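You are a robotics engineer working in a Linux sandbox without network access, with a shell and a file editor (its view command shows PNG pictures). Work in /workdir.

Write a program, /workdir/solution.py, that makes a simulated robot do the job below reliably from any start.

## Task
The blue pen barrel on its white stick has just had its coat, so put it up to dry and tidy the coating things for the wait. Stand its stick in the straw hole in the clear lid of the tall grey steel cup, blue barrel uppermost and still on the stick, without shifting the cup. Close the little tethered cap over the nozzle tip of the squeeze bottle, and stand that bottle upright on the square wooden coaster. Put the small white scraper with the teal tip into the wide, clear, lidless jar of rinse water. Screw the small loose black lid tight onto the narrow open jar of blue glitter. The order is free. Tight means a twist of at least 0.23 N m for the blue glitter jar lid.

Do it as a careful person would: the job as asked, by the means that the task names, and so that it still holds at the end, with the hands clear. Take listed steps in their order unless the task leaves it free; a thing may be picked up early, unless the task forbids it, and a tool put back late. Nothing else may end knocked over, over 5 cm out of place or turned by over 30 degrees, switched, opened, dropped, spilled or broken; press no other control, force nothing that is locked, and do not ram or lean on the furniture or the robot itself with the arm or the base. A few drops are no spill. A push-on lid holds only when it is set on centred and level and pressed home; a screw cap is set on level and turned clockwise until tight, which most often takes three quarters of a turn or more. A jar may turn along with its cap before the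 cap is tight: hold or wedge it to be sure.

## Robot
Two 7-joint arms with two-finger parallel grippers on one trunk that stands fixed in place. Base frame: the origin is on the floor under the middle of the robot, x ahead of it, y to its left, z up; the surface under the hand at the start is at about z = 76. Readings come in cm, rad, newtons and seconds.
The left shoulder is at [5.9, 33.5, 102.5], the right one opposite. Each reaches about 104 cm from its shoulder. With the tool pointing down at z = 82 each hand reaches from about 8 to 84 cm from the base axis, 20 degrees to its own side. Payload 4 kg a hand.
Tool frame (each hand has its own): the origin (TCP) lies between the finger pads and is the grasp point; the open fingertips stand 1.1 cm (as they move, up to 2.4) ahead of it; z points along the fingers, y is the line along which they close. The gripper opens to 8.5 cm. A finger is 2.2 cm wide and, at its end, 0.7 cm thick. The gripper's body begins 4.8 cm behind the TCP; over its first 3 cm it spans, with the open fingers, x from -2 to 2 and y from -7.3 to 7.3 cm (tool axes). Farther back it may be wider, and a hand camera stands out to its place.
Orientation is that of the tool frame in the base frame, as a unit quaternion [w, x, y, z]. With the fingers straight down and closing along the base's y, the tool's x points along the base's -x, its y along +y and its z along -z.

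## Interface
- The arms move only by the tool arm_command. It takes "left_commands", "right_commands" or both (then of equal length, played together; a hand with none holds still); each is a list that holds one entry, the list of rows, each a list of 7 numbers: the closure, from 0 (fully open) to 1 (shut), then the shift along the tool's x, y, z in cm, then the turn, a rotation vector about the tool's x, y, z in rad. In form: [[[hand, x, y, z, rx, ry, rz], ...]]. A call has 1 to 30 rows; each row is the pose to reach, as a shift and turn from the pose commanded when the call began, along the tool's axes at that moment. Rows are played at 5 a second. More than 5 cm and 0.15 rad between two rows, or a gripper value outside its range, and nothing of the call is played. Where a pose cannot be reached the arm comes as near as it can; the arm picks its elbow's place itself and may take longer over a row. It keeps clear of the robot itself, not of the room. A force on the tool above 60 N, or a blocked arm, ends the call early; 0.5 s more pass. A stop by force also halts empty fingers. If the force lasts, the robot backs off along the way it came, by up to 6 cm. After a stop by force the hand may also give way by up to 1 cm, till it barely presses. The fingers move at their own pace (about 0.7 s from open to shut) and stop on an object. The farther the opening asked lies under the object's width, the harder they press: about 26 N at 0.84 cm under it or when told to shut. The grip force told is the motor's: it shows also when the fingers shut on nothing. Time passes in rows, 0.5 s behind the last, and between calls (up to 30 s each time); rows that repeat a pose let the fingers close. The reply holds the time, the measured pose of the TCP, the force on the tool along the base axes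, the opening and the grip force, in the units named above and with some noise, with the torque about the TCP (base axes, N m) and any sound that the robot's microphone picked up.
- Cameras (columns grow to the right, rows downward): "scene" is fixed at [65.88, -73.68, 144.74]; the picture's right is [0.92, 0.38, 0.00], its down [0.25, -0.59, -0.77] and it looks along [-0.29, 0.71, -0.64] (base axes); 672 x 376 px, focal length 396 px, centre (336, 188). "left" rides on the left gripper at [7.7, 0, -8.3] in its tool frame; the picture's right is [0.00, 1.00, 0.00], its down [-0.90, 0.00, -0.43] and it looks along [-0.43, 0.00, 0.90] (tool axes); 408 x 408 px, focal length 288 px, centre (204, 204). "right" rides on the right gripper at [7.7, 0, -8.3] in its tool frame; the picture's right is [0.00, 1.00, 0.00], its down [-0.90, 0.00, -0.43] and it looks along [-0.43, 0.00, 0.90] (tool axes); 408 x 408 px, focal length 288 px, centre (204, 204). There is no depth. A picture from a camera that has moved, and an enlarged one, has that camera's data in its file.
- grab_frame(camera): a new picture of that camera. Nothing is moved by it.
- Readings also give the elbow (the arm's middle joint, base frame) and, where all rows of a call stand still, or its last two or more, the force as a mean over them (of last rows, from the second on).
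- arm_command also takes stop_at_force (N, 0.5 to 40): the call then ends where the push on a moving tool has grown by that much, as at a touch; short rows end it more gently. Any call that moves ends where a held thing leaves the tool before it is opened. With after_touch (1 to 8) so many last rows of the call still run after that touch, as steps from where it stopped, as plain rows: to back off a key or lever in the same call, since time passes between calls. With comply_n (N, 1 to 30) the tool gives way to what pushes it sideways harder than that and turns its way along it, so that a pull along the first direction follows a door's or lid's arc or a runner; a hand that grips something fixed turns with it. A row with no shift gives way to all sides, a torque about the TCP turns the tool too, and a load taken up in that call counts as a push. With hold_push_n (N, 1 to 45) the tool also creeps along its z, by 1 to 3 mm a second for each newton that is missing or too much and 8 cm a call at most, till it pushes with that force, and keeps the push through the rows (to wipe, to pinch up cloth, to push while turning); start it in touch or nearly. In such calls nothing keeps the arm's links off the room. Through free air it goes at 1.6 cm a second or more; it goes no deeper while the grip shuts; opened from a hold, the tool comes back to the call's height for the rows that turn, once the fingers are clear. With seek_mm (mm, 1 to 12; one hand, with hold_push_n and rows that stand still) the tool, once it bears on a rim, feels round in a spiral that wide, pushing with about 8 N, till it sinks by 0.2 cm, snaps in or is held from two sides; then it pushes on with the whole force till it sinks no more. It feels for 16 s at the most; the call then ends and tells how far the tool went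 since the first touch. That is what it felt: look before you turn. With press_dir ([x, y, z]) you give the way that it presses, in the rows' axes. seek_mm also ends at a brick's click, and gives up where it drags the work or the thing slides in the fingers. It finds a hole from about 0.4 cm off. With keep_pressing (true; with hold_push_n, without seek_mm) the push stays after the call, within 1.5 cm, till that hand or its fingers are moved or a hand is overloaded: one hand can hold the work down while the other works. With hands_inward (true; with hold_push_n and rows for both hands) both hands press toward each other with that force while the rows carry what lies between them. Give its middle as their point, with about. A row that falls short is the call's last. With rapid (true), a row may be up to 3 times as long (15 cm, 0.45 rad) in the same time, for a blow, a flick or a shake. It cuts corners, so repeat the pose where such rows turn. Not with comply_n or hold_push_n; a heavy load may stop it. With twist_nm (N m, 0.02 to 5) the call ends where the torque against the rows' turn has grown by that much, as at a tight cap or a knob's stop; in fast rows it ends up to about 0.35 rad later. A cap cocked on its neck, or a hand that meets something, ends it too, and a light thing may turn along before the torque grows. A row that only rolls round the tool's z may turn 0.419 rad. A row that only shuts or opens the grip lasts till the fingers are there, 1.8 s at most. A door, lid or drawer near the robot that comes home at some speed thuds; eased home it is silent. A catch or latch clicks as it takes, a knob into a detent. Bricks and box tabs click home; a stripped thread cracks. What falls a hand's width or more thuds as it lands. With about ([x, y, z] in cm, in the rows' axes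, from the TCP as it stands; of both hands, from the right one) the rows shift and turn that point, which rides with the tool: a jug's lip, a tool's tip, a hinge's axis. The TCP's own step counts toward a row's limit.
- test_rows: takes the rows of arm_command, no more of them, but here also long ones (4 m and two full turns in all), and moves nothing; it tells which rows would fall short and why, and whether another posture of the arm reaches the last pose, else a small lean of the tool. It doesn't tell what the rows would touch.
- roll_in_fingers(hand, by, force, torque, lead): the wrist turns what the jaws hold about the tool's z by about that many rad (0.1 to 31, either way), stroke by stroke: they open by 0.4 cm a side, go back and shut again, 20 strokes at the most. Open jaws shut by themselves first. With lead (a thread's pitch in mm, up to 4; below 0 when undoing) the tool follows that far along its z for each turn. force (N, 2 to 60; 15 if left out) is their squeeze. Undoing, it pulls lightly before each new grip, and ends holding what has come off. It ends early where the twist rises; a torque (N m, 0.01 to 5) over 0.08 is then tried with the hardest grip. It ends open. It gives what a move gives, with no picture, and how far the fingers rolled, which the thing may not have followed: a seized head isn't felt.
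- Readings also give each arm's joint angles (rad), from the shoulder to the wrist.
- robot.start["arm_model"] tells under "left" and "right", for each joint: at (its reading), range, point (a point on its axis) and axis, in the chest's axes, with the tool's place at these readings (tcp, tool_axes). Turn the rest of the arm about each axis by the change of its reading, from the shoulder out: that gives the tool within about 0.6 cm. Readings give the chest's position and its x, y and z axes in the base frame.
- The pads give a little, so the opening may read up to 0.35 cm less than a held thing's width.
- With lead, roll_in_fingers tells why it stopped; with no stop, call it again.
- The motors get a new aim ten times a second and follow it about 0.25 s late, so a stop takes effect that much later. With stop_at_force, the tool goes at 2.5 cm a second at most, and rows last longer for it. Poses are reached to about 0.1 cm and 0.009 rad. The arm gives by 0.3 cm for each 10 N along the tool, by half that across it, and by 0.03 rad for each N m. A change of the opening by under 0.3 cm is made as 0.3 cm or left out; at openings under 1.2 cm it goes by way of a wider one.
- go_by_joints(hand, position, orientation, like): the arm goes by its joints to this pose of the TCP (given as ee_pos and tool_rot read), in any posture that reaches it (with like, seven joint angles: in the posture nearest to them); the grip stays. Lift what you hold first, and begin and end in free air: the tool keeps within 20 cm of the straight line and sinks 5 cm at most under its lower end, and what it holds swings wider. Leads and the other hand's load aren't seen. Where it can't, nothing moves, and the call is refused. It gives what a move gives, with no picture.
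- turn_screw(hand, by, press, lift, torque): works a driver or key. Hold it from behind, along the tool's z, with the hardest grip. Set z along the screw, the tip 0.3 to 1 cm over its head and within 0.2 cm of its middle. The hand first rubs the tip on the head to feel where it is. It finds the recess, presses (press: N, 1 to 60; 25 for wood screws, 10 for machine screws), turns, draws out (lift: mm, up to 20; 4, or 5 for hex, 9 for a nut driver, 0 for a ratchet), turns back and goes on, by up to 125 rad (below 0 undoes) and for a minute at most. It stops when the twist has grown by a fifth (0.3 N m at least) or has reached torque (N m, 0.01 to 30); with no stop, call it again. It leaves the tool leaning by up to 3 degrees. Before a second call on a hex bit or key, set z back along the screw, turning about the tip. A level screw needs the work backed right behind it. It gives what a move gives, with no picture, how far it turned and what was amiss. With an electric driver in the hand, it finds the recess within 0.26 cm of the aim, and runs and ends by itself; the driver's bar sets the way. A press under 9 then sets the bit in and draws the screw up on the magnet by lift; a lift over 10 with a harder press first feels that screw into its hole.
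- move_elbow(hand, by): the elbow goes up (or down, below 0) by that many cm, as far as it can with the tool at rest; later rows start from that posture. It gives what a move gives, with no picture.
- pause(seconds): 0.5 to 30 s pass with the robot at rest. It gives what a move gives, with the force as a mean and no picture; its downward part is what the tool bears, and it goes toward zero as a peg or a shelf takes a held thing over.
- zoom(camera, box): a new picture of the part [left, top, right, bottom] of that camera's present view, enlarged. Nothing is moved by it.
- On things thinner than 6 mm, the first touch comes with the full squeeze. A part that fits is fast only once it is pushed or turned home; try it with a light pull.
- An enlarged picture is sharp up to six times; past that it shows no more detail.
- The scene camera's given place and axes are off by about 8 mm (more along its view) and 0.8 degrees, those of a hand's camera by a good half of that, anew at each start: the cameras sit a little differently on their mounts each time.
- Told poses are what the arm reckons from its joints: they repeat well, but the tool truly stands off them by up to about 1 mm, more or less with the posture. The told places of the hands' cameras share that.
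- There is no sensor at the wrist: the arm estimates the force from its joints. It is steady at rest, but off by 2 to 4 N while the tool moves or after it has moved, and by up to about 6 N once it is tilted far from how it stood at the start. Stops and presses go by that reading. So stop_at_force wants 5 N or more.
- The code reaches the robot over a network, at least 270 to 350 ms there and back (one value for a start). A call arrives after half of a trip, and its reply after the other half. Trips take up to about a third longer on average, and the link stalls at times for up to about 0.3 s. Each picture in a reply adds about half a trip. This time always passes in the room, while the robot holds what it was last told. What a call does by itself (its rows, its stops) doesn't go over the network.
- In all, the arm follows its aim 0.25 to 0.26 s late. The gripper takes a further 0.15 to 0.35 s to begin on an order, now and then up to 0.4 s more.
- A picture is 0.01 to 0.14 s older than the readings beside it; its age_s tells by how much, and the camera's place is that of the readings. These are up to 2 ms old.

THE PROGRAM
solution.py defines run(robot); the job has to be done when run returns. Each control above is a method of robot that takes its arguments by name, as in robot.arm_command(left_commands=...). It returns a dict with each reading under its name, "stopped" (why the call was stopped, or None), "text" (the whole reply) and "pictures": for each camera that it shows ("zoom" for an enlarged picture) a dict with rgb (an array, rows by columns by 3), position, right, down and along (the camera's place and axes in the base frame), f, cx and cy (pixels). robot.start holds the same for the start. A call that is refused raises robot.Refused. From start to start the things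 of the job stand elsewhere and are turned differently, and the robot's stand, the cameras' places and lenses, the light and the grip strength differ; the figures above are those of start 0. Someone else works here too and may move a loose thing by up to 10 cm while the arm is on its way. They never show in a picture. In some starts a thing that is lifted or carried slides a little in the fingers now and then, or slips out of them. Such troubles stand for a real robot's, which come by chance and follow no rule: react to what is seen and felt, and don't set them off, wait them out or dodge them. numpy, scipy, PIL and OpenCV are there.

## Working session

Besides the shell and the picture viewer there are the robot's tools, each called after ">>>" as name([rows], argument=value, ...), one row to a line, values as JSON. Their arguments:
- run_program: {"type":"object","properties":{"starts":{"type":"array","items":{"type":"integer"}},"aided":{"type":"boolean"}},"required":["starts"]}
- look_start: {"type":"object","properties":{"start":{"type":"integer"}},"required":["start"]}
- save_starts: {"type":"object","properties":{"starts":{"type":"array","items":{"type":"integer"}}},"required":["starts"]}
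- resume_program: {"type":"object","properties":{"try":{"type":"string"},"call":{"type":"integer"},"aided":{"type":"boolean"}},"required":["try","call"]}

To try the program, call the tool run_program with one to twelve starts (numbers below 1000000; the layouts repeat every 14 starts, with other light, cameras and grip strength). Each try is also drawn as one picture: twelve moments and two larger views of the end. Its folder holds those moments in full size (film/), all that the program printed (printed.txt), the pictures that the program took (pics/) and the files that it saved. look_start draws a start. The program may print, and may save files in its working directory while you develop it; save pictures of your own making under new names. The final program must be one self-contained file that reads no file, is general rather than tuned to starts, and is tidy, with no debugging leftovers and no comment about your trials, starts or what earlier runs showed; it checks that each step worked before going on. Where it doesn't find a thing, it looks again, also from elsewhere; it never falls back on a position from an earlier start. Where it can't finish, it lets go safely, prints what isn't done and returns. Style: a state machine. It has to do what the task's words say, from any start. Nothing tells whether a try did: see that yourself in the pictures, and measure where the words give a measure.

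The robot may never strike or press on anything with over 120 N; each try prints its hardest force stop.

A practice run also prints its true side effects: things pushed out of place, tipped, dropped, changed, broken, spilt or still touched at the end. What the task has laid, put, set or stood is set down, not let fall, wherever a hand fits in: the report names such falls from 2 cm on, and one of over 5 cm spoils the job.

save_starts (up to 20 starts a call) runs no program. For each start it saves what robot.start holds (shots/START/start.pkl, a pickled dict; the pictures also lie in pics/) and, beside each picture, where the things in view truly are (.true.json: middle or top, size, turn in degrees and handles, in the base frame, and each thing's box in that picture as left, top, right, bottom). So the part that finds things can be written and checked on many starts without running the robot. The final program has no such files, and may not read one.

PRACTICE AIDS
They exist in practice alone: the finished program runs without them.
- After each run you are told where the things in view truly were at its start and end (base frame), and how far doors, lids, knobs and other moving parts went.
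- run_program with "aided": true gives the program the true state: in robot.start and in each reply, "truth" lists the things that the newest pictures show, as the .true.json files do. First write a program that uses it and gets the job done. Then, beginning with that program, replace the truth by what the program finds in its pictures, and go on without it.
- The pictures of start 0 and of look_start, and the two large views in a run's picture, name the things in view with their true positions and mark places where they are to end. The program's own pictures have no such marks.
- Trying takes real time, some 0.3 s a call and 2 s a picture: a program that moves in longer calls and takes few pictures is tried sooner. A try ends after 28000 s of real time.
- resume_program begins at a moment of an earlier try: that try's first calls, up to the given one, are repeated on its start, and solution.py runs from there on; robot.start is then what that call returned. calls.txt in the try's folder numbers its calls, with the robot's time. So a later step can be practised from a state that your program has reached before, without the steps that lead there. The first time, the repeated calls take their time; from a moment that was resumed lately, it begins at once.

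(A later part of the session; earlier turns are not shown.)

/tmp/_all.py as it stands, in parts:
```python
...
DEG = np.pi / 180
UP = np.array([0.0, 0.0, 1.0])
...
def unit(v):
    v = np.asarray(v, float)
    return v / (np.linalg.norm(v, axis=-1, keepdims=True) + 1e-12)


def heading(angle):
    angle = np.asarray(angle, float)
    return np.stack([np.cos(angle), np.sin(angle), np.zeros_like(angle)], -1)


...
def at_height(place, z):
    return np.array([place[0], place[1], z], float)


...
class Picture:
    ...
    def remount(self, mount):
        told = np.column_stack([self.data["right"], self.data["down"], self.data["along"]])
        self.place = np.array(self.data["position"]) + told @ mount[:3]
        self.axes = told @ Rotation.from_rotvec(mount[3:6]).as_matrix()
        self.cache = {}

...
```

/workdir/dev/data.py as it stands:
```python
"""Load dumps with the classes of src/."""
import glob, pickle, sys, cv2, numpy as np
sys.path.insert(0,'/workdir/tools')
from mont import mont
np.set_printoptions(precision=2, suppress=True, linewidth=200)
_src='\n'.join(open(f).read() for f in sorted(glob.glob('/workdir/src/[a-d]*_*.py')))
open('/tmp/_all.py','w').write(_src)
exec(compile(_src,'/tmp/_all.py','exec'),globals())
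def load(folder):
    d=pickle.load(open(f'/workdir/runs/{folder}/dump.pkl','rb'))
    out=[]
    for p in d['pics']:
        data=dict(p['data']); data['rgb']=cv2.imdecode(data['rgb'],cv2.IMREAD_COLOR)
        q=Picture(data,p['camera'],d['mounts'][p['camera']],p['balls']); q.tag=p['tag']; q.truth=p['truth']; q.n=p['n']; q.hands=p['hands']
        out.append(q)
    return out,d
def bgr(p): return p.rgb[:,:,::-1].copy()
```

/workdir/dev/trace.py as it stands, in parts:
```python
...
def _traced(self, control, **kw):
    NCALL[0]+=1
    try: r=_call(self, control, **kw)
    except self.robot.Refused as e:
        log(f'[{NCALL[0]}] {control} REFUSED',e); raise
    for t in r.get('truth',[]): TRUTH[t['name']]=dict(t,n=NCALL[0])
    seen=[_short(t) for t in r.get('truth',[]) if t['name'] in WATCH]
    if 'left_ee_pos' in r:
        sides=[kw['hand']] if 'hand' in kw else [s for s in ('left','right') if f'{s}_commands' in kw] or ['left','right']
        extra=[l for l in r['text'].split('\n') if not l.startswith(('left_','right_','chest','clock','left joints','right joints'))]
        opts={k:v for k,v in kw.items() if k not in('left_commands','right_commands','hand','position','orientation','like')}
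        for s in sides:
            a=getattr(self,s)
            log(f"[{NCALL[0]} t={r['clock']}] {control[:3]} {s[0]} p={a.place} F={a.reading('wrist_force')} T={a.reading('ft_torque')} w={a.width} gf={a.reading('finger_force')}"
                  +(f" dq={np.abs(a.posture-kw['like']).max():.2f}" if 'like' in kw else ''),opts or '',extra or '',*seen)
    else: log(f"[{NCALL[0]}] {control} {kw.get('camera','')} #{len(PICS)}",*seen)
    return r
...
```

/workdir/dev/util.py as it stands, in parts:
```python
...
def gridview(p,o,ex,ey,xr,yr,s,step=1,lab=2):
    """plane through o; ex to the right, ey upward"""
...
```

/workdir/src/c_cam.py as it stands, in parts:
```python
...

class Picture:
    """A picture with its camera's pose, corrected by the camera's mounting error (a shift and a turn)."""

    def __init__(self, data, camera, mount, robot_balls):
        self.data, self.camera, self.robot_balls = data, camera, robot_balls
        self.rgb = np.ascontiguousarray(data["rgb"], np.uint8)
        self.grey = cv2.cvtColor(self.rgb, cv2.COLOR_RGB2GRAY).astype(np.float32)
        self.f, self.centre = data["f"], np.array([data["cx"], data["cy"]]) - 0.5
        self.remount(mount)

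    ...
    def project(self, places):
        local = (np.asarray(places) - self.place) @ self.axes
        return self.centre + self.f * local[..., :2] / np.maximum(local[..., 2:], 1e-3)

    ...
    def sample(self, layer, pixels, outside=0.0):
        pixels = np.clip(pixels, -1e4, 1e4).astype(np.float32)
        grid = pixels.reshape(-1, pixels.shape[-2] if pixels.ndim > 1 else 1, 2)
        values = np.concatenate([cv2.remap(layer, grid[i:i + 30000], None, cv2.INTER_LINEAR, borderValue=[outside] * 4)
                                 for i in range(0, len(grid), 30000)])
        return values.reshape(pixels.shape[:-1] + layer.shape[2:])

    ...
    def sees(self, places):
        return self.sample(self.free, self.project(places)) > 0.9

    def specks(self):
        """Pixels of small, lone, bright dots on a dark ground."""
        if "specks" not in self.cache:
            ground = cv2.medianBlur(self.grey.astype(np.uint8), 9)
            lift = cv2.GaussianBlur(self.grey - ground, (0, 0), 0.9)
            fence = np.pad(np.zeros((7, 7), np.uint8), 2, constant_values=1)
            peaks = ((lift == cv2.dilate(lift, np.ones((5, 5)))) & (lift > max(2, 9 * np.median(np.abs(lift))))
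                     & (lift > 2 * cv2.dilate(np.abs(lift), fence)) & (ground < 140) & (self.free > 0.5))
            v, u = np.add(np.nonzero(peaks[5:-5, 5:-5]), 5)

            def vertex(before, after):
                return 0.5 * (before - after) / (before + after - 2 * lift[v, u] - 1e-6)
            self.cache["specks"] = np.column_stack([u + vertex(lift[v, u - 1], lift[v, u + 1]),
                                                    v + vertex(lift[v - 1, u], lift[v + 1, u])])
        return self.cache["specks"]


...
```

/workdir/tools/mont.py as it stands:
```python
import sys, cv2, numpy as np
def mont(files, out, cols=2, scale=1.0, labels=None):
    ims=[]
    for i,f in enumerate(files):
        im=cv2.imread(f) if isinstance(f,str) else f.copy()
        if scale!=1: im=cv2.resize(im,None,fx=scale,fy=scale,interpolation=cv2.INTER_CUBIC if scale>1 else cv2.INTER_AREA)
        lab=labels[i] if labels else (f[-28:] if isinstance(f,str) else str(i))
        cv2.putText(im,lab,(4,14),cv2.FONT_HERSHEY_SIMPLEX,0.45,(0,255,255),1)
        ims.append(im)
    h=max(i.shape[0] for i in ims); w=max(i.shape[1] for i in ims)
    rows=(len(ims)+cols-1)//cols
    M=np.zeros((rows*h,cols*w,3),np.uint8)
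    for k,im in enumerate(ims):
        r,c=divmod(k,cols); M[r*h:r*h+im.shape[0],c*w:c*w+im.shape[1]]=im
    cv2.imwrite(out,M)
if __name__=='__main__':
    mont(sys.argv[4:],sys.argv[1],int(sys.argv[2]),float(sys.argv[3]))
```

```bash
cd /workdir && grep -v ' zoom \| grab' runs/007_start0/trace.txt | cut -c1-260 | sed 's/T=\[[^]]*\]//' ; echo; grep -v ' zoom \| grab' runs/007_start8/trace.txt | cut -c1-600 | tail -14
```

```text
[1 t=3.3] go_ l p=[ 29.95  50.04 111.99] F=[-0.4 -0.6  1. ]  w=8.52 gf=0.0 dq=0.04   e tip cap:[60.4, -3.1, 94.4] now=72.0 ze bottle:[59.0, -5.4, 84.2] y-107.0 t0
[2 t=6.4] arm r p=[ 35.31 -12.97 115.4 ] F=[ 0.1  0.6 -0.2]  w=0.0 gf=21.0   e tip cap:[60.4, -3.1, 94.4] now=72.0 ze bottle:[59.0, -5.4, 84.2] y-107.0 t0
[3 t=13.0] go_ r p=[ 61.79  -0.81 101.65] F=[1.3 1.3 0.6]  w=0.0 gf=21.4 dq=0.01   e tip cap:[60.4, -3.1, 94.4] now=72.0 ze bottle:[59.0, -5.4, 84.2] y-107.0 t0
[4 t=14.4] arm r p=[61.66 -0.85 94.96] F=[0.4 0.8 1.3]  w=0.0 gf=21.9   e tip cap:[60.4, -3.1, 94.4] now=72.0 ze bottle:[59.0, -5.4, 84.2] y-107.0 t0
[5 t=19.7] go_ l p=[57.91 18.64 98.81] F=[-0.2  0.7  1.6]  w=8.52 gf=0.1 dq=0.07   e tip cap:[60.4, -3.1, 94.4] now=72.0 ze bottle:[59.0, -5.4, 84.2] y-107.0 t0
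[6 t=23.8] go_ l p=[44.91  0.19 99.14] F=[0.6 0.9 0.3]  w=8.52 gf=0.1 dq=0.01   e tip cap:[60.4, -3.1, 94.4] now=72.0 ze bottle:[59.0, -5.4, 84.2] y-107.0 t0
[8 t=26.0] arm r p=[61.52 -1.32 95.32] F=[ 0.4  1.1 -0.8]  w=0.0 gf=20.7   e tip cap:[60.4, -3.1, 94.4] now=72.0 ze bottle:[59.0, -5.4, 84.2] y-107.0 t0
[10 t=28.3] arm r p=[61.25 -1.61 96.29] F=[ 0.9  0.5 -0.2]  w=0.0 gf=20.8   e tip cap:[60.2, -3.4, 94.9] now=56.5 ze bottle:[59.0, -5.4, 84.2] y-107.0 t0
[12 t=30.8] arm r p=[60.98 -2.1  96.96] F=[ 0.8 -0.5  0. ]  w=0.0 gf=20.8   e tip cap:[59.9, -3.9, 95.3] now=37.0 ze bottle:[59.0, -5.4, 84.2] y-107.0 t0
[14 t=32.9] arm r p=[60.71 -2.46 97.38] F=[ 1.7 -0.3 -0.1]  w=0.0 gf=21.1   e tip cap:[59.7, -4.3, 95.4] now=25.8 ze bottle:[59.0, -5.4, 84.2] y-107.0 t0
[16 t=35.0] arm r p=[60.54 -3.01 97.75] F=[ 1.3 -0.1  0.5]  w=0.0 gf=21.3   e tip cap:[59.4, -4.7, 95.5] now=13.0 ze bottle:[59.0, -5.4, 84.2] y-107.0 t0
[18 t=36.9] arm r p=[60.31 -3.21 97.82] F=[ 1.  -0.9  0.7]  w=0.0 gf=20.8   e tip cap:[59.2, -5.1, 95.4] now=0.1 ze bottle:[59.0, -5.4, 84.2] y-107.0 t0
[20 t=38.6] arm r p=[60.1  -3.46 97.89] F=[ 1.1 -1.4  0.3]  w=0.0 gf=20.9   e tip cap:[59.2, -5.1, 95.4] now=-0.0 ze bottle:[59.0, -5.4, 84.2] y-107.0 t0
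[22 t=40.4] arm r p=[60.09 -3.6  97.99] F=[ 1.1 -0.5  0. ]  w=0.0 gf=20.6   e tip cap:[59.1, -5.2, 95.5] now=-0.0 ze bottle:[59.0, -5.5, 84.3] y-107.0 t0
[24 t=42.8] arm r p=[60.5  -2.94 99.35] F=[ 1.   0.5 -0.9]  w=0.0 gf=20.8   e tip cap:[59.2, -5.1, 95.4] now=-0.0 ze bottle:[59.0, -5.4, 84.2] y-107.0 t0
[26 t=45.3] arm r p=[59.04 -5.34 99.29] F=[ 1.   0.6 -1.3]  w=0.0 gf=20.8   e tip cap:[59.2, -5.1, 95.4] now=-0.0 ze bottle:[59.0, -5.4, 84.2] y-107.0 t0
[28 t=48.7] arm r p=[58.98 -5.37 98.69] F=[ 1.2 -0.4  0. ]  w=0.0 gf=16.1 {'stop_at_force': 5} ["stopped in row 10 (right hand): the force on the tool changed by as much as was asked; the commanded pose now lies on the row's line, as far a
[30 t=51.0] arm r p=[58.99 -5.37 98.69] F=[ 0.9 -0.4  0.1]  w=0.0 gf=16.0 {'stop_at_force': 5} ["stopped in row 5 (right hand): the force on the tool changed by as much as was asked; the commanded pose now lies on the row's line, as far al
[32 t=53.5] arm r p=[59.   -5.37 98.69] F=[ 1.  -0.4  0.2]  w=0.0 gf=16.2 {'stop_at_force': 5} ["stopped in row 5 (right hand): the force on the tool changed by as much as was asked; the commanded pose now lies on the row's line, as far al
[34 t=55.0] arm r p=[ 58.98  -5.33 101.64] F=[ 0.9  1.3 -0.4]  w=0.0 gf=21.0   e tip cap:[59.2, -5.1, 95.4] now=-0.0 ze bottle:[59.0, -5.4, 84.2] y-107.0 t0

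[10 t=22.8] go_ r p=[ 65.59 -30.29 122.36] F=[ 0.6 -2.5 -1.4] T=[-0.11  0.03  0.27] w=6.51 gf=0.0 dq=0.08   itter jar:[35.5, 0.4, 79.7] y104.0 t0 r jar lid:[44.0, 20.0, 90.6] y-90.0 t0
[11 t=27.0] go_ r p=[ 61.59  -7.17 120.12] F=[ 0.6 -1.9 -0.2] T=[0.19 0.03 0.08] w=6.51 gf=0.1 dq=0.06   itter jar:[35.5, 0.4, 79.7] y104.0 t0 r jar lid:[44.0, 20.0, 90.6] y-90.0 t0
[12 t=30.0] go_ r p=[32.82  1.41 89.68] F=[ 1.2 -1.9 -1.2] T=[0.11 0.14 0.23] w=6.51 gf=0.0 dq=0.00   itter jar:[35.5, 0.4, 79.7] y104.0 t0 r jar lid:[44.0, 20.0, 90.6] y-90.0 t0
[13 t=32.2] arm r p=[34.67  0.64 80.11] F=[ 0.5 -1.4  0.6] T=[-0.06  0.45  0.09] w=6.51 gf=0.1   itter jar:[35.5, 0.4, 79.7] y104.0 t0 r jar lid:[44.0, 20.0, 90.6] y-90.0 t0
[14 t=35.3] arm r p=[34.64  0.65 80.12] F=[ 0.8 -1.6  0.5] T=[-0.06  0.45  0.11] w=3.97 gf=43.9   itter jar:[35.5, 0.3, 79.8] y104.0 t0 r jar lid:[44.0, 20.0, 90.6] y-90.0 t0
plan 1 [4.35 0.99 1.74]
[16 t=39.0] go_ l p=[35.54  0.35 89.83] F=[ 1.1  2.5 -0.5] T=[-0.33  0.23  0.24] w=4.77 gf=43.7 dq=0.01   itter jar:[35.5, 0.3, 79.8] y104.0 t0 r jar lid:[35.5, 0.3, 88.1] y-125.0 t0
[17 t=41.3] arm l p=[35.5   0.48 86.42] F=[ 0.9  0.6 -0.3] T=[-0.14  0.21  0.16] w=4.77 gf=43.6   itter jar:[35.5, 0.3, 79.8] y104.0 t0 r jar lid:[35.5, 0.5, 84.7] y-79.0 t1
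[19 t=46.0] arm l p=[35.51  0.38 85.13] F=[-0.2 -0.2  0.4] T=[-0.2   0.05  0.1 ] w=4.77 gf=44.3 {'stop_at_force': 5} ["stopped in row 17 (left hand): the force on the tool changed by as much as was asked; the commanded pose now lies on the row's line, as far along as the tool got"] itter jar:[35.5, 0.4, 79.8] y104.0 t0 r jar lid:[35.5, 0.4, 83.4] y-79.0 t0
[21 t=84.5] rol l p=[35.58  0.4  84.98] F=[0.  2.  0.4] T=[-0.42  0.09  0.12] w=7.03 gf=0.0 {'by': 6.0, 'force': 20, 'torque': 0.33, 'lead': 3.0} ['fingers rolled: 4.503', 'strokes: 5', 'stopped: the twist at the wrist rose to the torque asked for'] itter jar:[35.5, 0.4, 79.8] y104.0 t0 r jar lid:[35.5, 0.4, 83.1] y14.0 t0
[23 t=86.0] arm l p=[35.57  0.4  84.97] F=[0.1 2.  0.4] T=[-0.42  0.1   0.11] w=7.03 gf=0.1   itter jar:[35.5, 0.4, 79.8] y104.0 t0 r jar lid:[35.5, 0.4, 83.1] y14.0 t0
[24 t=87.2] arm l p=[35.56  0.43 90.02] F=[-0.3  1.1  0. ] T=[-0.17  0.06  0.04] w=7.03 gf=0.0   itter jar:[35.5, 0.4, 79.8] y104.0 t0 r jar lid:[35.5, 0.4, 83.1] y14.0 t0
[26 t=91.1] arm r p=[34.64  0.69 80.12] F=[-0.4 -0.5 -1. ] T=[-0.12  0.22  0.15] w=8.04 gf=0.1   itter jar:[35.5, 0.4, 79.7] y104.0 t0 r jar lid:[35.5, 0.4, 83.1] y14.0 t0
[27 t=92.8] arm r p=[32.78  1.27 89.13] F=[ -0.1  -1.6 -20.6] T=[-0.89  0.46  0.19] w=7.96 gf=0.0   itter jar:[35.5, 0.4, 79.7] y104.0 t0 r jar lid:[35.5, 0.4, 83.1] y14.0 t0
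```

```bash
cd /workdir && python3 tools/mont.py view/a.png 5 0.6 runs/007_start0/pics/*zoom.png
```

```text
(no output)
```

View /workdir/view/a.png

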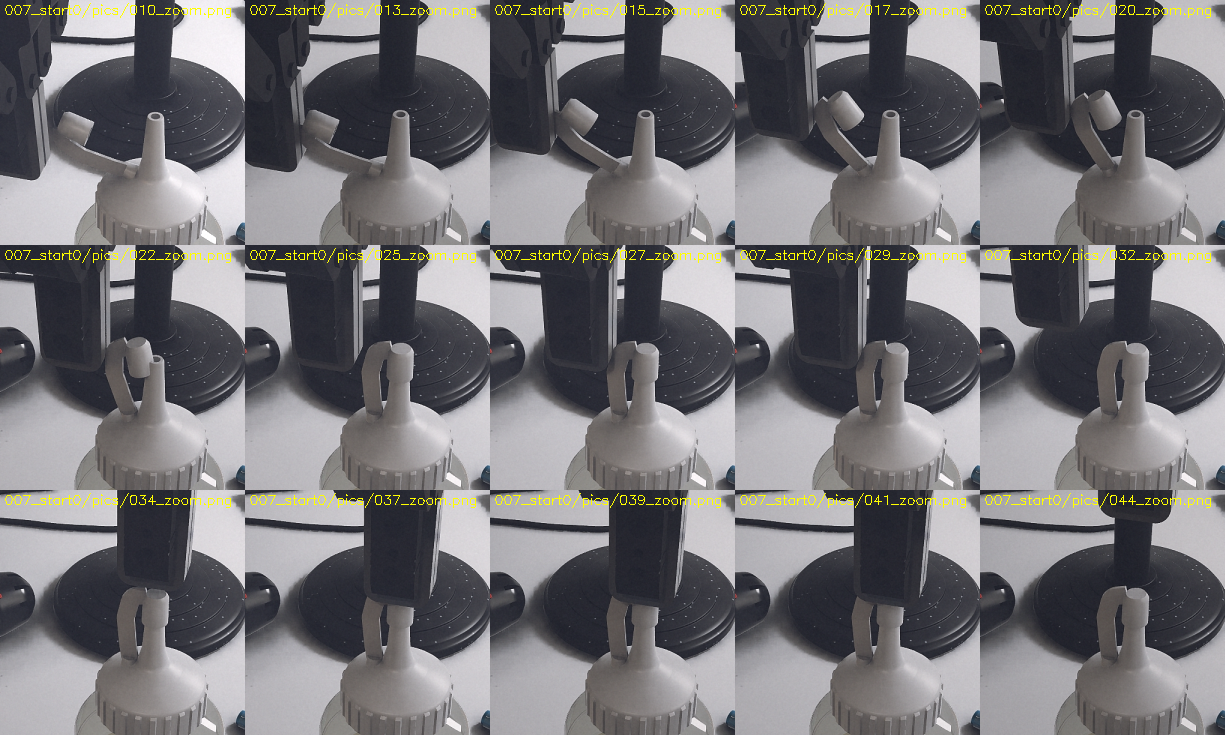

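```bash
cd /workdir && sed -i "s/opts or '',extra or '',\*seen)/opts or '',[e.split('; the commanded')[0] for e in extra] or '',*seen)/" dev/trace.py; grep -v ' zoom \| grab' runs/007_start4/trace.txt | sed 's/T=\[[^]]*\]//; s/r cup lid.*//; s/; the comm[^]]*//' | cut -c1-260 | tail -21; echo; grep -v ' zoom \| grab' runs/007_start5/trace.txt | sed 's/T=\[[^]]*\]//; s/water jar.*//; s/; the comm[^]]*//' | cut -c1-300 | tail -12; grep -ho '"[^"]*\(click\|sound\|heard\)[^"]*"' runs/007*/trace.txt | sort | uniq -c; ls runs/007_start4/pics/*.png runs/007_start5/pics/*.png runs/007_start8/pics/*.png | sed 's/.*start//; s/pics.//' | tr '\n' ' '
```

```text
[7 t=17.9] arm r p=[ 57.68 -26.07  78.67] F=[-0.8 -1.3  0.2]  w=0.64 gf=40.8   pen stick:[54.9, -28.2, 76.7] y127.0 t90 
[9 t=19.7] arm r p=[ 57.73 -26.1   86.77] F=[ 0.5  0.  -2.4]  w=0.64 gf=40.7   pen stick:[55.0, -28.2, 84.8] y127.0 t90 
az 330
[11 t=25.3] go_ r p=[ 72.28   0.18 102.01] F=[ 0.7 -0.6 -1.1]  w=0.64 gf=41.1 dq=0.05   pen stick:[72.5, -0.3, 98.1] y103.0 t28
[12 t=30.5] go_ r p=[ 50.08  -8.13 115.57] F=[ 0.3  0.5 -2.1]  w=0.64 gf=40.7 dq=0.02   pen stick:[51.8, -8.9, 112.1] y60.0 t3 
[13 t=32.1] go_ r p=[ 41.27  -8.96 110.72] F=[ 2.6  0.4 -1.6]  w=0.64 gf=40.9 dq=0.01   pen stick:[43.0, -9.9, 107.2] y60.0 t0 
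[14 t=33.2] arm r p=[ 41.3   -9.01 107.64] F=[ 3.  -0.9  1.2]  w=0.64 gf=41.2   pen stick:[43.0, -10.0, 104.2] y60.0 t0 
[15 t=36.8] go_ l p=[40.2  21.06 96.66] F=[ 1.7 -0.1 -1. ]  w=8.51 gf=0.0 dq=0.02   pen stick:[43.0, -10.0, 104.2] y60.0 t0 
[16 t=40.1] go_ l p=[41.68  5.4  97.87] F=[ 3.2 -3.  -0.5]  w=8.51 gf=0.1 dq=0.01   pen stick:[43.0, -10.0, 104.2] y60.0 t0 
err [  0.    0.  -11.5]
[20 t=42.6] arm r p=[ 41.3   -9.03 107.67] F=[ 1.9 -0.6  0. ]  w=0.64 gf=40.9   pen stick:[43.0, -10.0, 104.2] y60.0 t0 
[22 t=45.5] arm r p=[ 41.27  -9.03 105.86] F=[ 2.1  1.1 -0.7]  w=0.64 gf=41.4 {'stop_at_force': 5}  pen stick:[43.0, -10.0, 102.4] y60.0 t0 
[24 t=48.6] arm r p=[ 41.31  -9.02 104.09] F=[ 1.6  1.7 -1.4]  w=0.64 gf=40.9 {'stop_at_force': 5}  pen stick:[43.0, -10.0, 100.6] y60.0 t0 
[26 t=51.4] arm r p=[ 41.3   -9.   102.32] F=[ 2.5  1.3 -1.2]  w=0.64 gf=41.0 {'stop_at_force': 5}  pen stick:[43.0, -10.0, 98.9] y60.0 t0 
[28 t=54.4] arm r p=[ 41.29  -9.   100.49] F=[ 2.   0.3 -2.3]  w=0.64 gf=40.4 {'stop_at_force': 5}  pen stick:[43.0, -10.0, 97.0] y60.0 t0 
[30 t=57.3] arm r p=[41.29 -8.99 98.7 ] F=[ 0.6  1.3 -1. ]  w=0.64 gf=41.1 {'stop_at_force': 5}  pen stick:[43.0, -10.0, 95.3] y60.0 t0 
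[32 t=60.2] arm r p=[41.31 -9.01 96.86] F=[ 1.5  0.4 -0.1]  w=0.64 gf=40.8 {'stop_at_force': 5}  pen stick:[43.0, -10.0, 93.4] y60.0 t0 
[34 t=62.3] arm r p=[41.3  -9.02 96.63] F=[2.  0.8 1.6]  w=0.64 gf=40.7 {'stop_at_force': 5} ["stopped in row 4 (right hand): the force on the tool changed by as much as was asked] pen stick:[43.0, -10.0, 93.2] y60.0 t0 
[36 t=64.2] arm r p=[41.3  -9.02 96.64] F=[2.2 0.7 0.9]  w=1.2 gf=0.1   pen stick:[43.0, -10.0, 93.3] y60.0 t0 
[38 t=66.9] arm r p=[41.3  -9.02 96.64] F=[2.1 0.7 0.9]  w=5.04 gf=0.0   pen stick:[43.0, -10.0, 93.3] y60.0 t0 
[40 t=69.8] arm r p=[35.24 -5.53 96.66] F=[ 1.8 -0.2  0.4]  w=5.04 gf=0.0   pen stick:[43.0, -10.0, 93.3] y60.0 t0 

[15 t=32.5] go_ l p=[76.37  8.87 95.68] F=[0.6 1.1 1.5]  w=2.16 gf=30.2 dq=0.03   e scraper:[80.4, 11.2, 93.8] y42.0 t43 
[16] go_by_joints REFUSED it found no way there; nothing moved
[17 t=34.7] go_ l p=[75.45  6.89 97.99] F=[3.8 1.9 1. ]  w=2.12 gf=29.6 dq=0.03   e scraper:[80.4, 8.0, 96.2] y24.0 t43 
[18 t=36.8] go_ l p=[70.27  7.76 96.92] F=[1.9 1.3 1.4]  w=2.12 gf=29.6 dq=0.02   e scraper:[75.2, 7.5, 94.7] y6.0 t36 
[19 t=39.8] go_ l p=[51.64 21.4  92.65] F=[2.  0.7 1.5]  w=2.12 gf=29.6 dq=0.02   e scraper:[54.9, 20.5, 88.4] y-14.0 t31 
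[20 t=42.7] go_ l p=[ 28.07  41.89 100.8 ] F=[0.4 1.2 0.3]  w=2.12 gf=29.8 dq=0.02   e scraper:[27.9, 42.9, 95.5] y0.0 t65 
[21 t=44.2] go_ l p=[29.44 41.53 97.95] F=[-2.2  1.4  0.6]  w=2.12 gf=29.6 dq=0.01   e scraper:[28.2, 42.8, 92.8] y-47.0 t81 
[22 t=50.3] go_ r p=[32.06 19.91 96.99] F=[-1.   0.3 -1.7]  w=8.52 gf=0.0 dq=0.01   e scraper:[28.2, 42.8, 92.8] y-48.0 t81 
[24 t=53.6] arm l p=[29.42 41.51 87.93] F=[ 0.5  1.5 -1.4]  w=2.12 gf=29.5   e scraper:[28.2, 42.8, 82.8] y-48.0 t81 
[26 t=56.7] arm l p=[29.46 41.51 87.01] F=[0.  1.7 1.1]  w=2.12 gf=29.8 {'stop_at_force': 5} ["stopped in row 9 (left hand): the force on the tool changed by as much as was asked] e scraper:[28.2, 42.8, 81.9] y-47.0 t81 
[28 t=59.2] arm l p=[29.47 41.5  87.01] F=[0.  1.6 0.5]  w=3.52 gf=0.0   e scraper:[27.9, 42.9, 81.4] y-6.0 t61 
[30 t=60.9] arm l p=[32.97 39.67 90.07] F=[-2.4  0.  -0.2]  w=3.52 gf=0.0   e scraper:[27.9, 42.9, 81.4] y-6.0 t61 
4/000_left.png 4/000_right.png 4/000_scene.png 4/007_right.png 4/010_right.png 4/013_right.png 4/023_zoom.png 4/024_left.png 4/025_scene.png 4/027_zoom.png 4/029_left.png 4/032_left.png 4/034_left.png 4/037_left.png 4/039_left.png 4/042_left.png 4/044_left.png 4/046_left.png 4/049_left.png 4/051_left.png 4/052_scene.png 5/000_left.png 5/000_right.png 5/000_scene.png 5/004_zoom.png 5/013_left.png 5/016_left.png 5/030_zoom.png 5/032_zoom.png 5/035_zoom.png 5/037_zoom.png 5/039_zoom.png 5/040_left.png 8/000_left.png 8/000_right.png 8/000_scene.png 8/005_zoom.png 8/010_left.png 8/020_right.png 8/024_right.png 8/027_right.png 8/030_right.png 8/033_right.png 8/037_right.png 
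```

```bash
cd /workdir/runs && python3 ../tools/mont.py ../view/a.png 4 0.9 007_start4/pics/{007_right,013_right,023_zoom,051_left}.png 007_start5/pics/{004_zoom,016_left,039_zoom,040_left}.png 007_start8/pics/{005_zoom,010_left,020_right,024_right,027_right,030_right,033_right,037_right}.png
```

```text
(no output)
```

View /workdir/view/a.png

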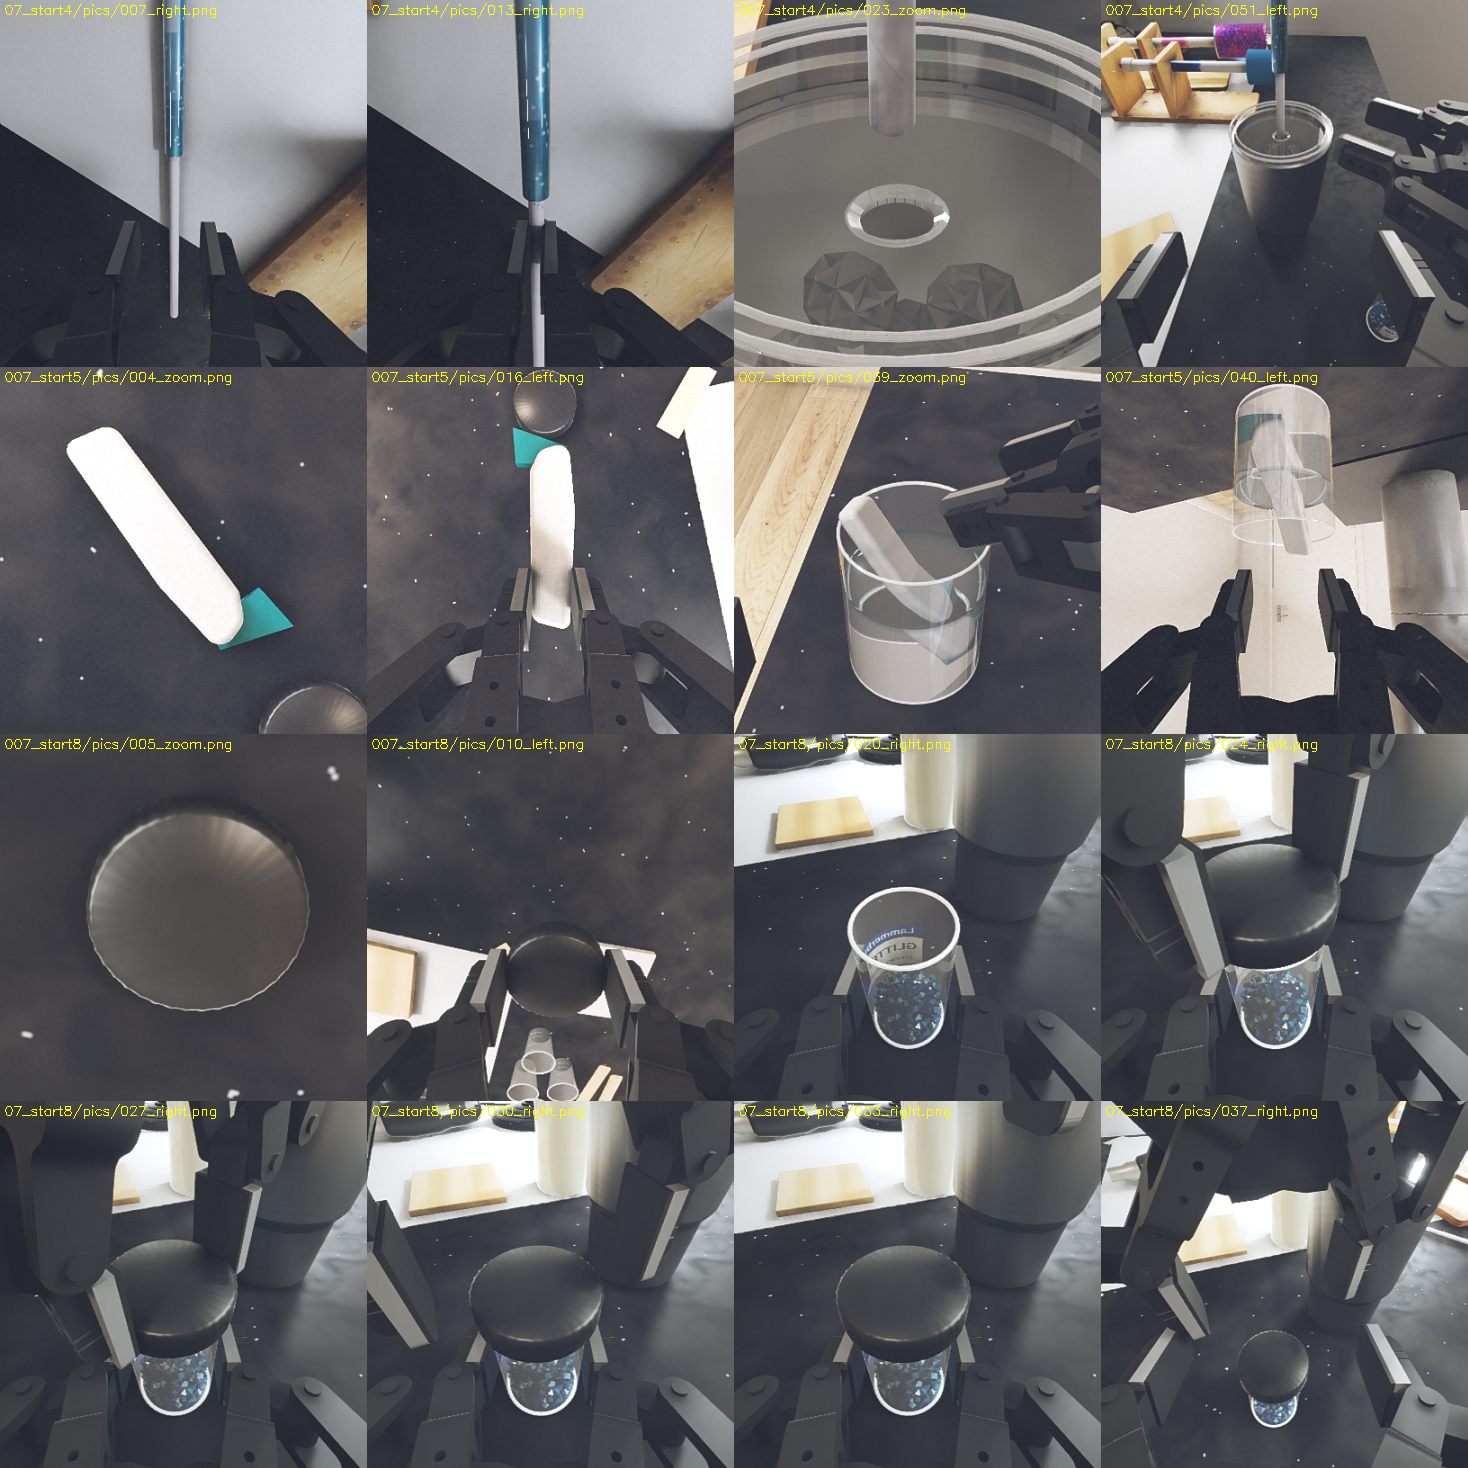

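```bash
cd /workdir && cat >> dev/data.py <<'EOF'
import util
def grid(p,o,ex,ey,xr,yr,s,step=1,lab=1):
    q=dict(position=p.place,right=p.axes[:,0],down=p.axes[:,1],along=p.axes[:,2],f=p.f,cx=p.centre[0]+.5,cy=p.centre[1]+.5,rgb=p.rgb)
    return util.gridview(q,o,ex,ey,xr,yr,s,step,lab)
def load_cal(folder,cal):
    P,d=load(folder); m=load(cal)[1]['mounts']
    for p in P: p.remount(m[p.camera])
    return P,d
EOF
python3 - <<'EOF'
import sys; sys.path.insert(0,'/workdir/dev')
from data import *
P,d=load_cal('007_start5','006_start5'); p=P[3]; t=p.truth['silicone scraper']; a=t['yaw']*DEG
A=grid(p,at_height(t['centre'],76.6),heading(a),heading(a+np.pi/2),(-6,6),(-3,3),60)
P,d=load_cal('007_start8','006_start8'); p=P[3]
B=grid(p,[44,20,77.15],[1,0,0],[0,1,0],(-3,3),(-3,3),60)
P,d=load_cal('007_start4','006_start4'); p=P[6]
C=grid(p,[43,-10,92.8],[1,0,0],[0,1,0],(-1.5,1.5),(-1.5,1.5),120,.5)
P,d=load('006_start8'); p=P[13]; t=p.truth['squeeze bottle']; a=(t['yaw']+166)*DEG
D=grid(p,at_height(t['centre'],0),heading(a),UP,(-4,4),(90,97),90,.5,2)
P,d=load_cal('007_start0','006_start0'); p=P[-1]; t=p.truth['squeeze bottle']; a=(t['yaw']+166)*DEG
E=grid(p,at_height(t['centre'],0),heading(a),UP,(-4,4),(90,97),90,.5,2)
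cv2.imwrite('/workdir/view/a.png',np.vstack([np.hstack([A,B,C]),np.hstack([D,E])]))
EOF
```

```text
(no output)
```

View /workdir/view/a.png

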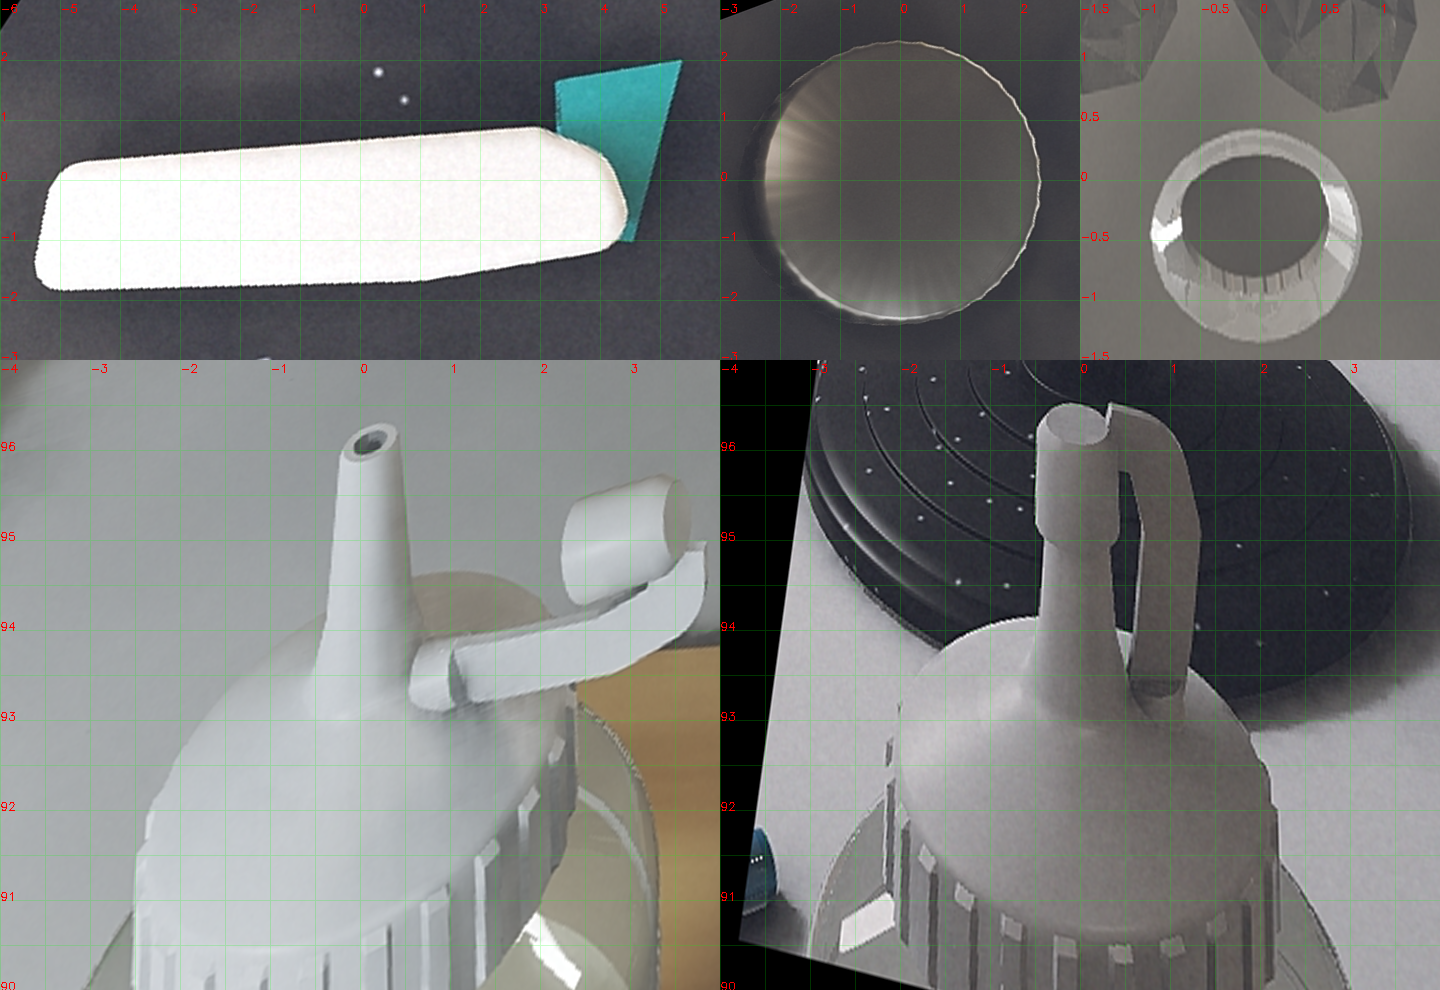

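```bash
cd /workdir && python3 - <<'EOF'
s=open('src/c_cam.py').read()
s=s.replace('''    def specks(self):
''','''    def layer(self, name, blur=0.0):
        """The edge field or a colour's map, blurred by about so many pixels."""
        level = int(np.round(2 * np.log2(max(blur, 0.5))))
        if (name, level) not in self.cache:
            if level > -2:
                self.cache[name, level] = cv2.GaussianBlur(self.layer(name), (0, 0), 2 ** (level / 2))
            else:
                smooth = cv2.GaussianBlur(self.rgb.astype(np.float32), (0, 0), 0.9)
                self.cache[name, level] = edge_field(smooth) if name == "edges" else colour_map(smooth, name)
        return self.cache[name, level]

    def specks(self):
''')
s=s.replace('''class Picture:
''','''def ramp(value, zero, one):
    return np.clip((value - zero) / (one - zero), 0, 1)


def edge_field(rgb):
    """Cosine and sine of twice the gradient's angle: about 1 long on any clear edge, 0 on plain ground."""
    gx, gy = (cv2.Scharr(rgb, cv2.CV_32F, *order, scale=1 / 32) for order in ((1, 0), (0, 1)))
    xx, xy, yy = (cv2.GaussianBlur((a * b).sum(2), (0, 0), 0.9) for a, b in ((gx, gx), (gx, gy), (gy, gy)))
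    power = xx + yy
    floor = cv2.GaussianBlur(power, (0, 0), 2.5) + 2 * np.percentile(power, 35) + 0.05
    return 1.5 * np.dstack([xx - yy, 2 * xy]) / (power + floor)[..., None]


def colour_map(rgb, name):
    return None


class Picture:
''')
open('src/c_cam.py','w').write(s)
EOF
cat > dev/t_scan.py <<'EOF'
import sys; sys.path.insert(0,'/workdir/dev')
from data import *
def ev(p,P,Tn,off=0):
    uv=p.project(P); t=unit(p.project(P+.01*Tn)-uv); n=np.stack([t[...,1],-t[...,0]],-1)
    uv=uv+n*(off*p.f/((P-p.place)@p.axes[:,2]))[...,None]
    f=p.sample(p.layer('edges'),uv); w=p.sample(p.free,uv)
    return (f[...,0]*(n[...,0]**2-n[...,1]**2)+2*f[...,1]*n[...,0]*n[...,1])*w,w
D=[load(f'006_start{s}') for s in range(12)]
ims=[]
for name,tag,rm,z0,z1 in [('squeeze bottle',('survey',''),4,75,97),('squeeze bottle',('cap',),4,75,97),('steel drying cup',('survey',''),6,75,97),('rinse water jar',('survey',''),4.5,75,97),('blue glitter jar',('survey',''),3,75,97),('blue glitter jar lid',('survey',''),3,75,97)]:
    r,z=np.meshgrid(np.arange(0,rm,.05),np.arange(z1,z0,-.1)); a=np.arange(24)*np.pi/12
    S=0;W=0
    for P,d in D:
        c=at_height(d['truth'][name]['centre'],0)
        X=c+r[...,None,None]*heading(a)+z[...,None,None]*UP
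        for p in P:
            if p.tag in tag and p.camera!='scene' and p.sees(at_height(c,80)):
                e,w=ev(p,X,heading(a+np.pi/2)); S=S+e.sum(-1); W=W+w.sum(-1)
    S=S/(W+50)
    pk=(S==ndimage.maximum_filter(S,5))&(S>.15)
    print(name,tag[0],[(round(float(r[i]),2),round(float(z[i]),1),round(float(S[i]),2)) for i in zip(*np.nonzero(pk))])
    ims.append(cv2.resize(np.clip(S*400+40,0,255).astype(np.uint8),None,fx=1.5,fy=3))
cv2.imwrite('/workdir/view/a.png',np.hstack(ims))
EOF
python3 dev/t_scan.py
```

```text
squeeze bottle survey [(2.05, 92.5, 0.3), (2.2, 91.3, 0.31), (3.05, 90.1, 0.34), (2.9, 87.1, 0.4), (3.05, 76.4, 0.22)]
squeeze bottle cap [(0.2, 96.0, 0.22), (2.15, 92.7, 0.28), (2.25, 92.4, 0.29), (3.0, 89.6, 0.44), (3.8, 87.2, 0.2), (2.95, 87.0, 0.25), (2.9, 86.5, 0.24), (3.15, 86.2, 0.24), (3.7, 86.2, 0.18), (2.6, 85.7, 0.17), (3.7, 85.7, 0.17), (3.55, 85.4, 0.18), (3.05, 85.0, 0.23), (3.55, 84.5, 0.19), (3.0, 84.4, 0.22), (3.55, 84.1, 0.19), (2.4, 83.4, 0.16), (3.55, 83.2, 0.2), (3.35, 83.0, 0.2), (2.85, 82.9, 0.19), (2.3, 82.5, 0.19), (3.5, 82.3, 0.2), (2.25, 81.8, 0.2), (2.2, 81.2, 0.18), (3.35, 80.9, 0.19), (2.65, 80.3, 0.25), (3.45, 77.6, 0.17), (3.15, 77.3, 0.23), (2.4, 77.0, 0.17), (3.1, 76.7, 0.22), (3.05, 75.6, 0.2)]
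steel drying cup survey [(2.7, 96.1, 0.16), (4.1, 94.0, 0.76), (4.9, 94.0, 0.69), (4.25, 93.5, 0.72), (0.9, 93.0, 0.61), (4.6, 93.0, 0.66), (0.6, 92.9, 0.64), (3.35, 90.0, 0.21), (4.75, 89.8, 0.2), (3.7, 89.6, 0.21), (2.2, 89.4, 0.17), (4.7, 89.0, 0.2), (4.75, 88.1, 0.2), (4.7, 87.1, 0.2), (4.45, 82.4, 0.22), (3.7, 76.4, 0.22)]
rinse water jar survey [(2.0, 88.4, 0.16), (3.65, 85.0, 0.79), (2.9, 82.1, 0.43), (3.6, 81.6, 0.39), (4.0, 79.5, 0.35), (3.0, 78.9, 0.49), (3.7, 76.1, 0.63)]
blue glitter jar survey [(2.05, 83.5, 0.82), (2.1, 76.2, 0.51)]
blue glitter jar lid survey [(2.35, 77.2, 0.65)]
```

```bash
cd /workdir && cat > dev/t_col.py <<'EOF'
import sys; sys.path.insert(0,'/workdir/dev')
from data import *
R={}
for s in range(12):
    P,d=load(f'006_start{s}'); t=d['truth']
    c=lambda n:np.array(t[n]['centre'])
    a=t['silicone scraper']['yaw']*DEG; b=37*DEG; tip=c('pen stick')-9.5*heading(b)
    pts={'teal':c('silicone scraper')+4.3*heading(a)+1.1*heading(a+np.pi/2),'handle':c('silicone scraper')-.5*heading(a+np.pi/2),'barrel17':tip+17.3*heading(b),'barrel21':tip+21*heading(b),'barrel24':tip+24.4*heading(b),'barrel28':tip+27.8*heading(b),'stick':tip+4*heading(b),
     'wood':c('wooden coaster'),'cream':at_height(c('squeeze bottle'),82),'glitter':at_height(c('blue glitter jar'),77.5),'lid':c('blue glitter jar lid')+[0,0,.5],'table':c('blue glitter jar lid')+[3.5,-1,-.6],'sheet':tip+17*heading(b)+[2,-2,-.6]}
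    for p in P:
        if p.camera=='scene' or p.tag=='cap': continue
        sm=cv2.GaussianBlur(p.rgb.astype(np.float32),(0,0),.9)
        share=sm/(sm.sum(2,keepdims=True)+1); cast=np.median(share.reshape(-1,3),0)*3
        for k,x in pts.items():
            if p.sees(x):
                v=p.sample(sm,p.project(x))/cast; S=v.sum()+30
                R.setdefault(k,[]).append([(v[1]-v[0])/S,(v[2]-v[1])/S,v.mean()/255])
np.set_printoptions(precision=3)
for k,v in R.items():
    q=np.percentile(v,[5,25,50,75,95],axis=0); print(f'{k:9s}',len(v),'g-r',q[:,0],'b-g',q[:,1],'L',q[:,2].round(2))
EOF
python3 dev/t_col.py
```

```text
teal      80 g-r [0.128 0.176 0.2   0.224 0.247] b-g [-0.038 -0.028 -0.021 -0.015 -0.004] L [0.25 0.3  0.35 0.4  0.5 ]
handle    85 g-r [-0.024 -0.019 -0.016 -0.013 -0.007] b-g [-0.055 -0.046 -0.039 -0.033 -0.029] L [0.51 0.62 0.7  0.77 0.87]
barrel17  72 g-r [0.042 0.062 0.072 0.082 0.094] b-g [-0.017 -0.006  0.     0.009  0.02 ] L [0.39 0.47 0.53 0.62 0.75]
barrel21  64 g-r [-0.01   0.04   0.051  0.06   0.072] b-g [-0.036 -0.009 -0.002  0.004  0.021] L [0.42 0.5  0.58 0.66 0.78]
barrel24  64 g-r [-0.011  0.015  0.022  0.027  0.033] b-g [-0.044 -0.022 -0.016 -0.008  0.   ] L [0.46 0.54 0.63 0.69 0.84]
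barrel28  63 g-r [-0.013  0.052  0.066  0.075  0.086] b-g [-0.042 -0.003  0.004  0.012  0.026] L [0.36 0.41 0.48 0.55 0.73]
stick     52 g-r [-0.019 -0.015 -0.012 -0.009 -0.006] b-g [-0.04  -0.037 -0.033 -0.029 -0.022] L [0.4  0.6  0.75 0.88 0.96]
cream     58 g-r [-0.027 -0.021 -0.016 -0.011 -0.006] b-g [-0.072 -0.064 -0.06  -0.05  -0.039] L [0.45 0.51 0.58 0.66 0.75]
glitter   82 g-r [0.    0.019 0.032 0.042 0.084] b-g [-0.02  -0.002  0.011  0.03   0.059] L [0.2  0.26 0.3  0.39 0.5 ]
lid       85 g-r [-0.005 -0.002  0.001  0.003  0.01 ] b-g [-0.002  0.002  0.006  0.011  0.017] L [0.18 0.19 0.21 0.22 0.25]
table     89 g-r [-0.     0.004  0.006  0.009  0.015] b-g [0.009 0.015 0.019 0.026 0.036] L [0.16 0.17 0.18 0.2  0.22]
sheet     60 g-r [-0.015 -0.011 -0.007 -0.004  0.   ] b-g [-0.043 -0.036 -0.029 -0.025 -0.019] L [0.71 0.8  0.86 0.9  0.99]
wood      75 g-r [-0.08  -0.064 -0.05  -0.039 -0.025] b-g [-0.13  -0.116 -0.105 -0.096 -0.079] L [0.42 0.56 0.65 0.72 0.79]
```

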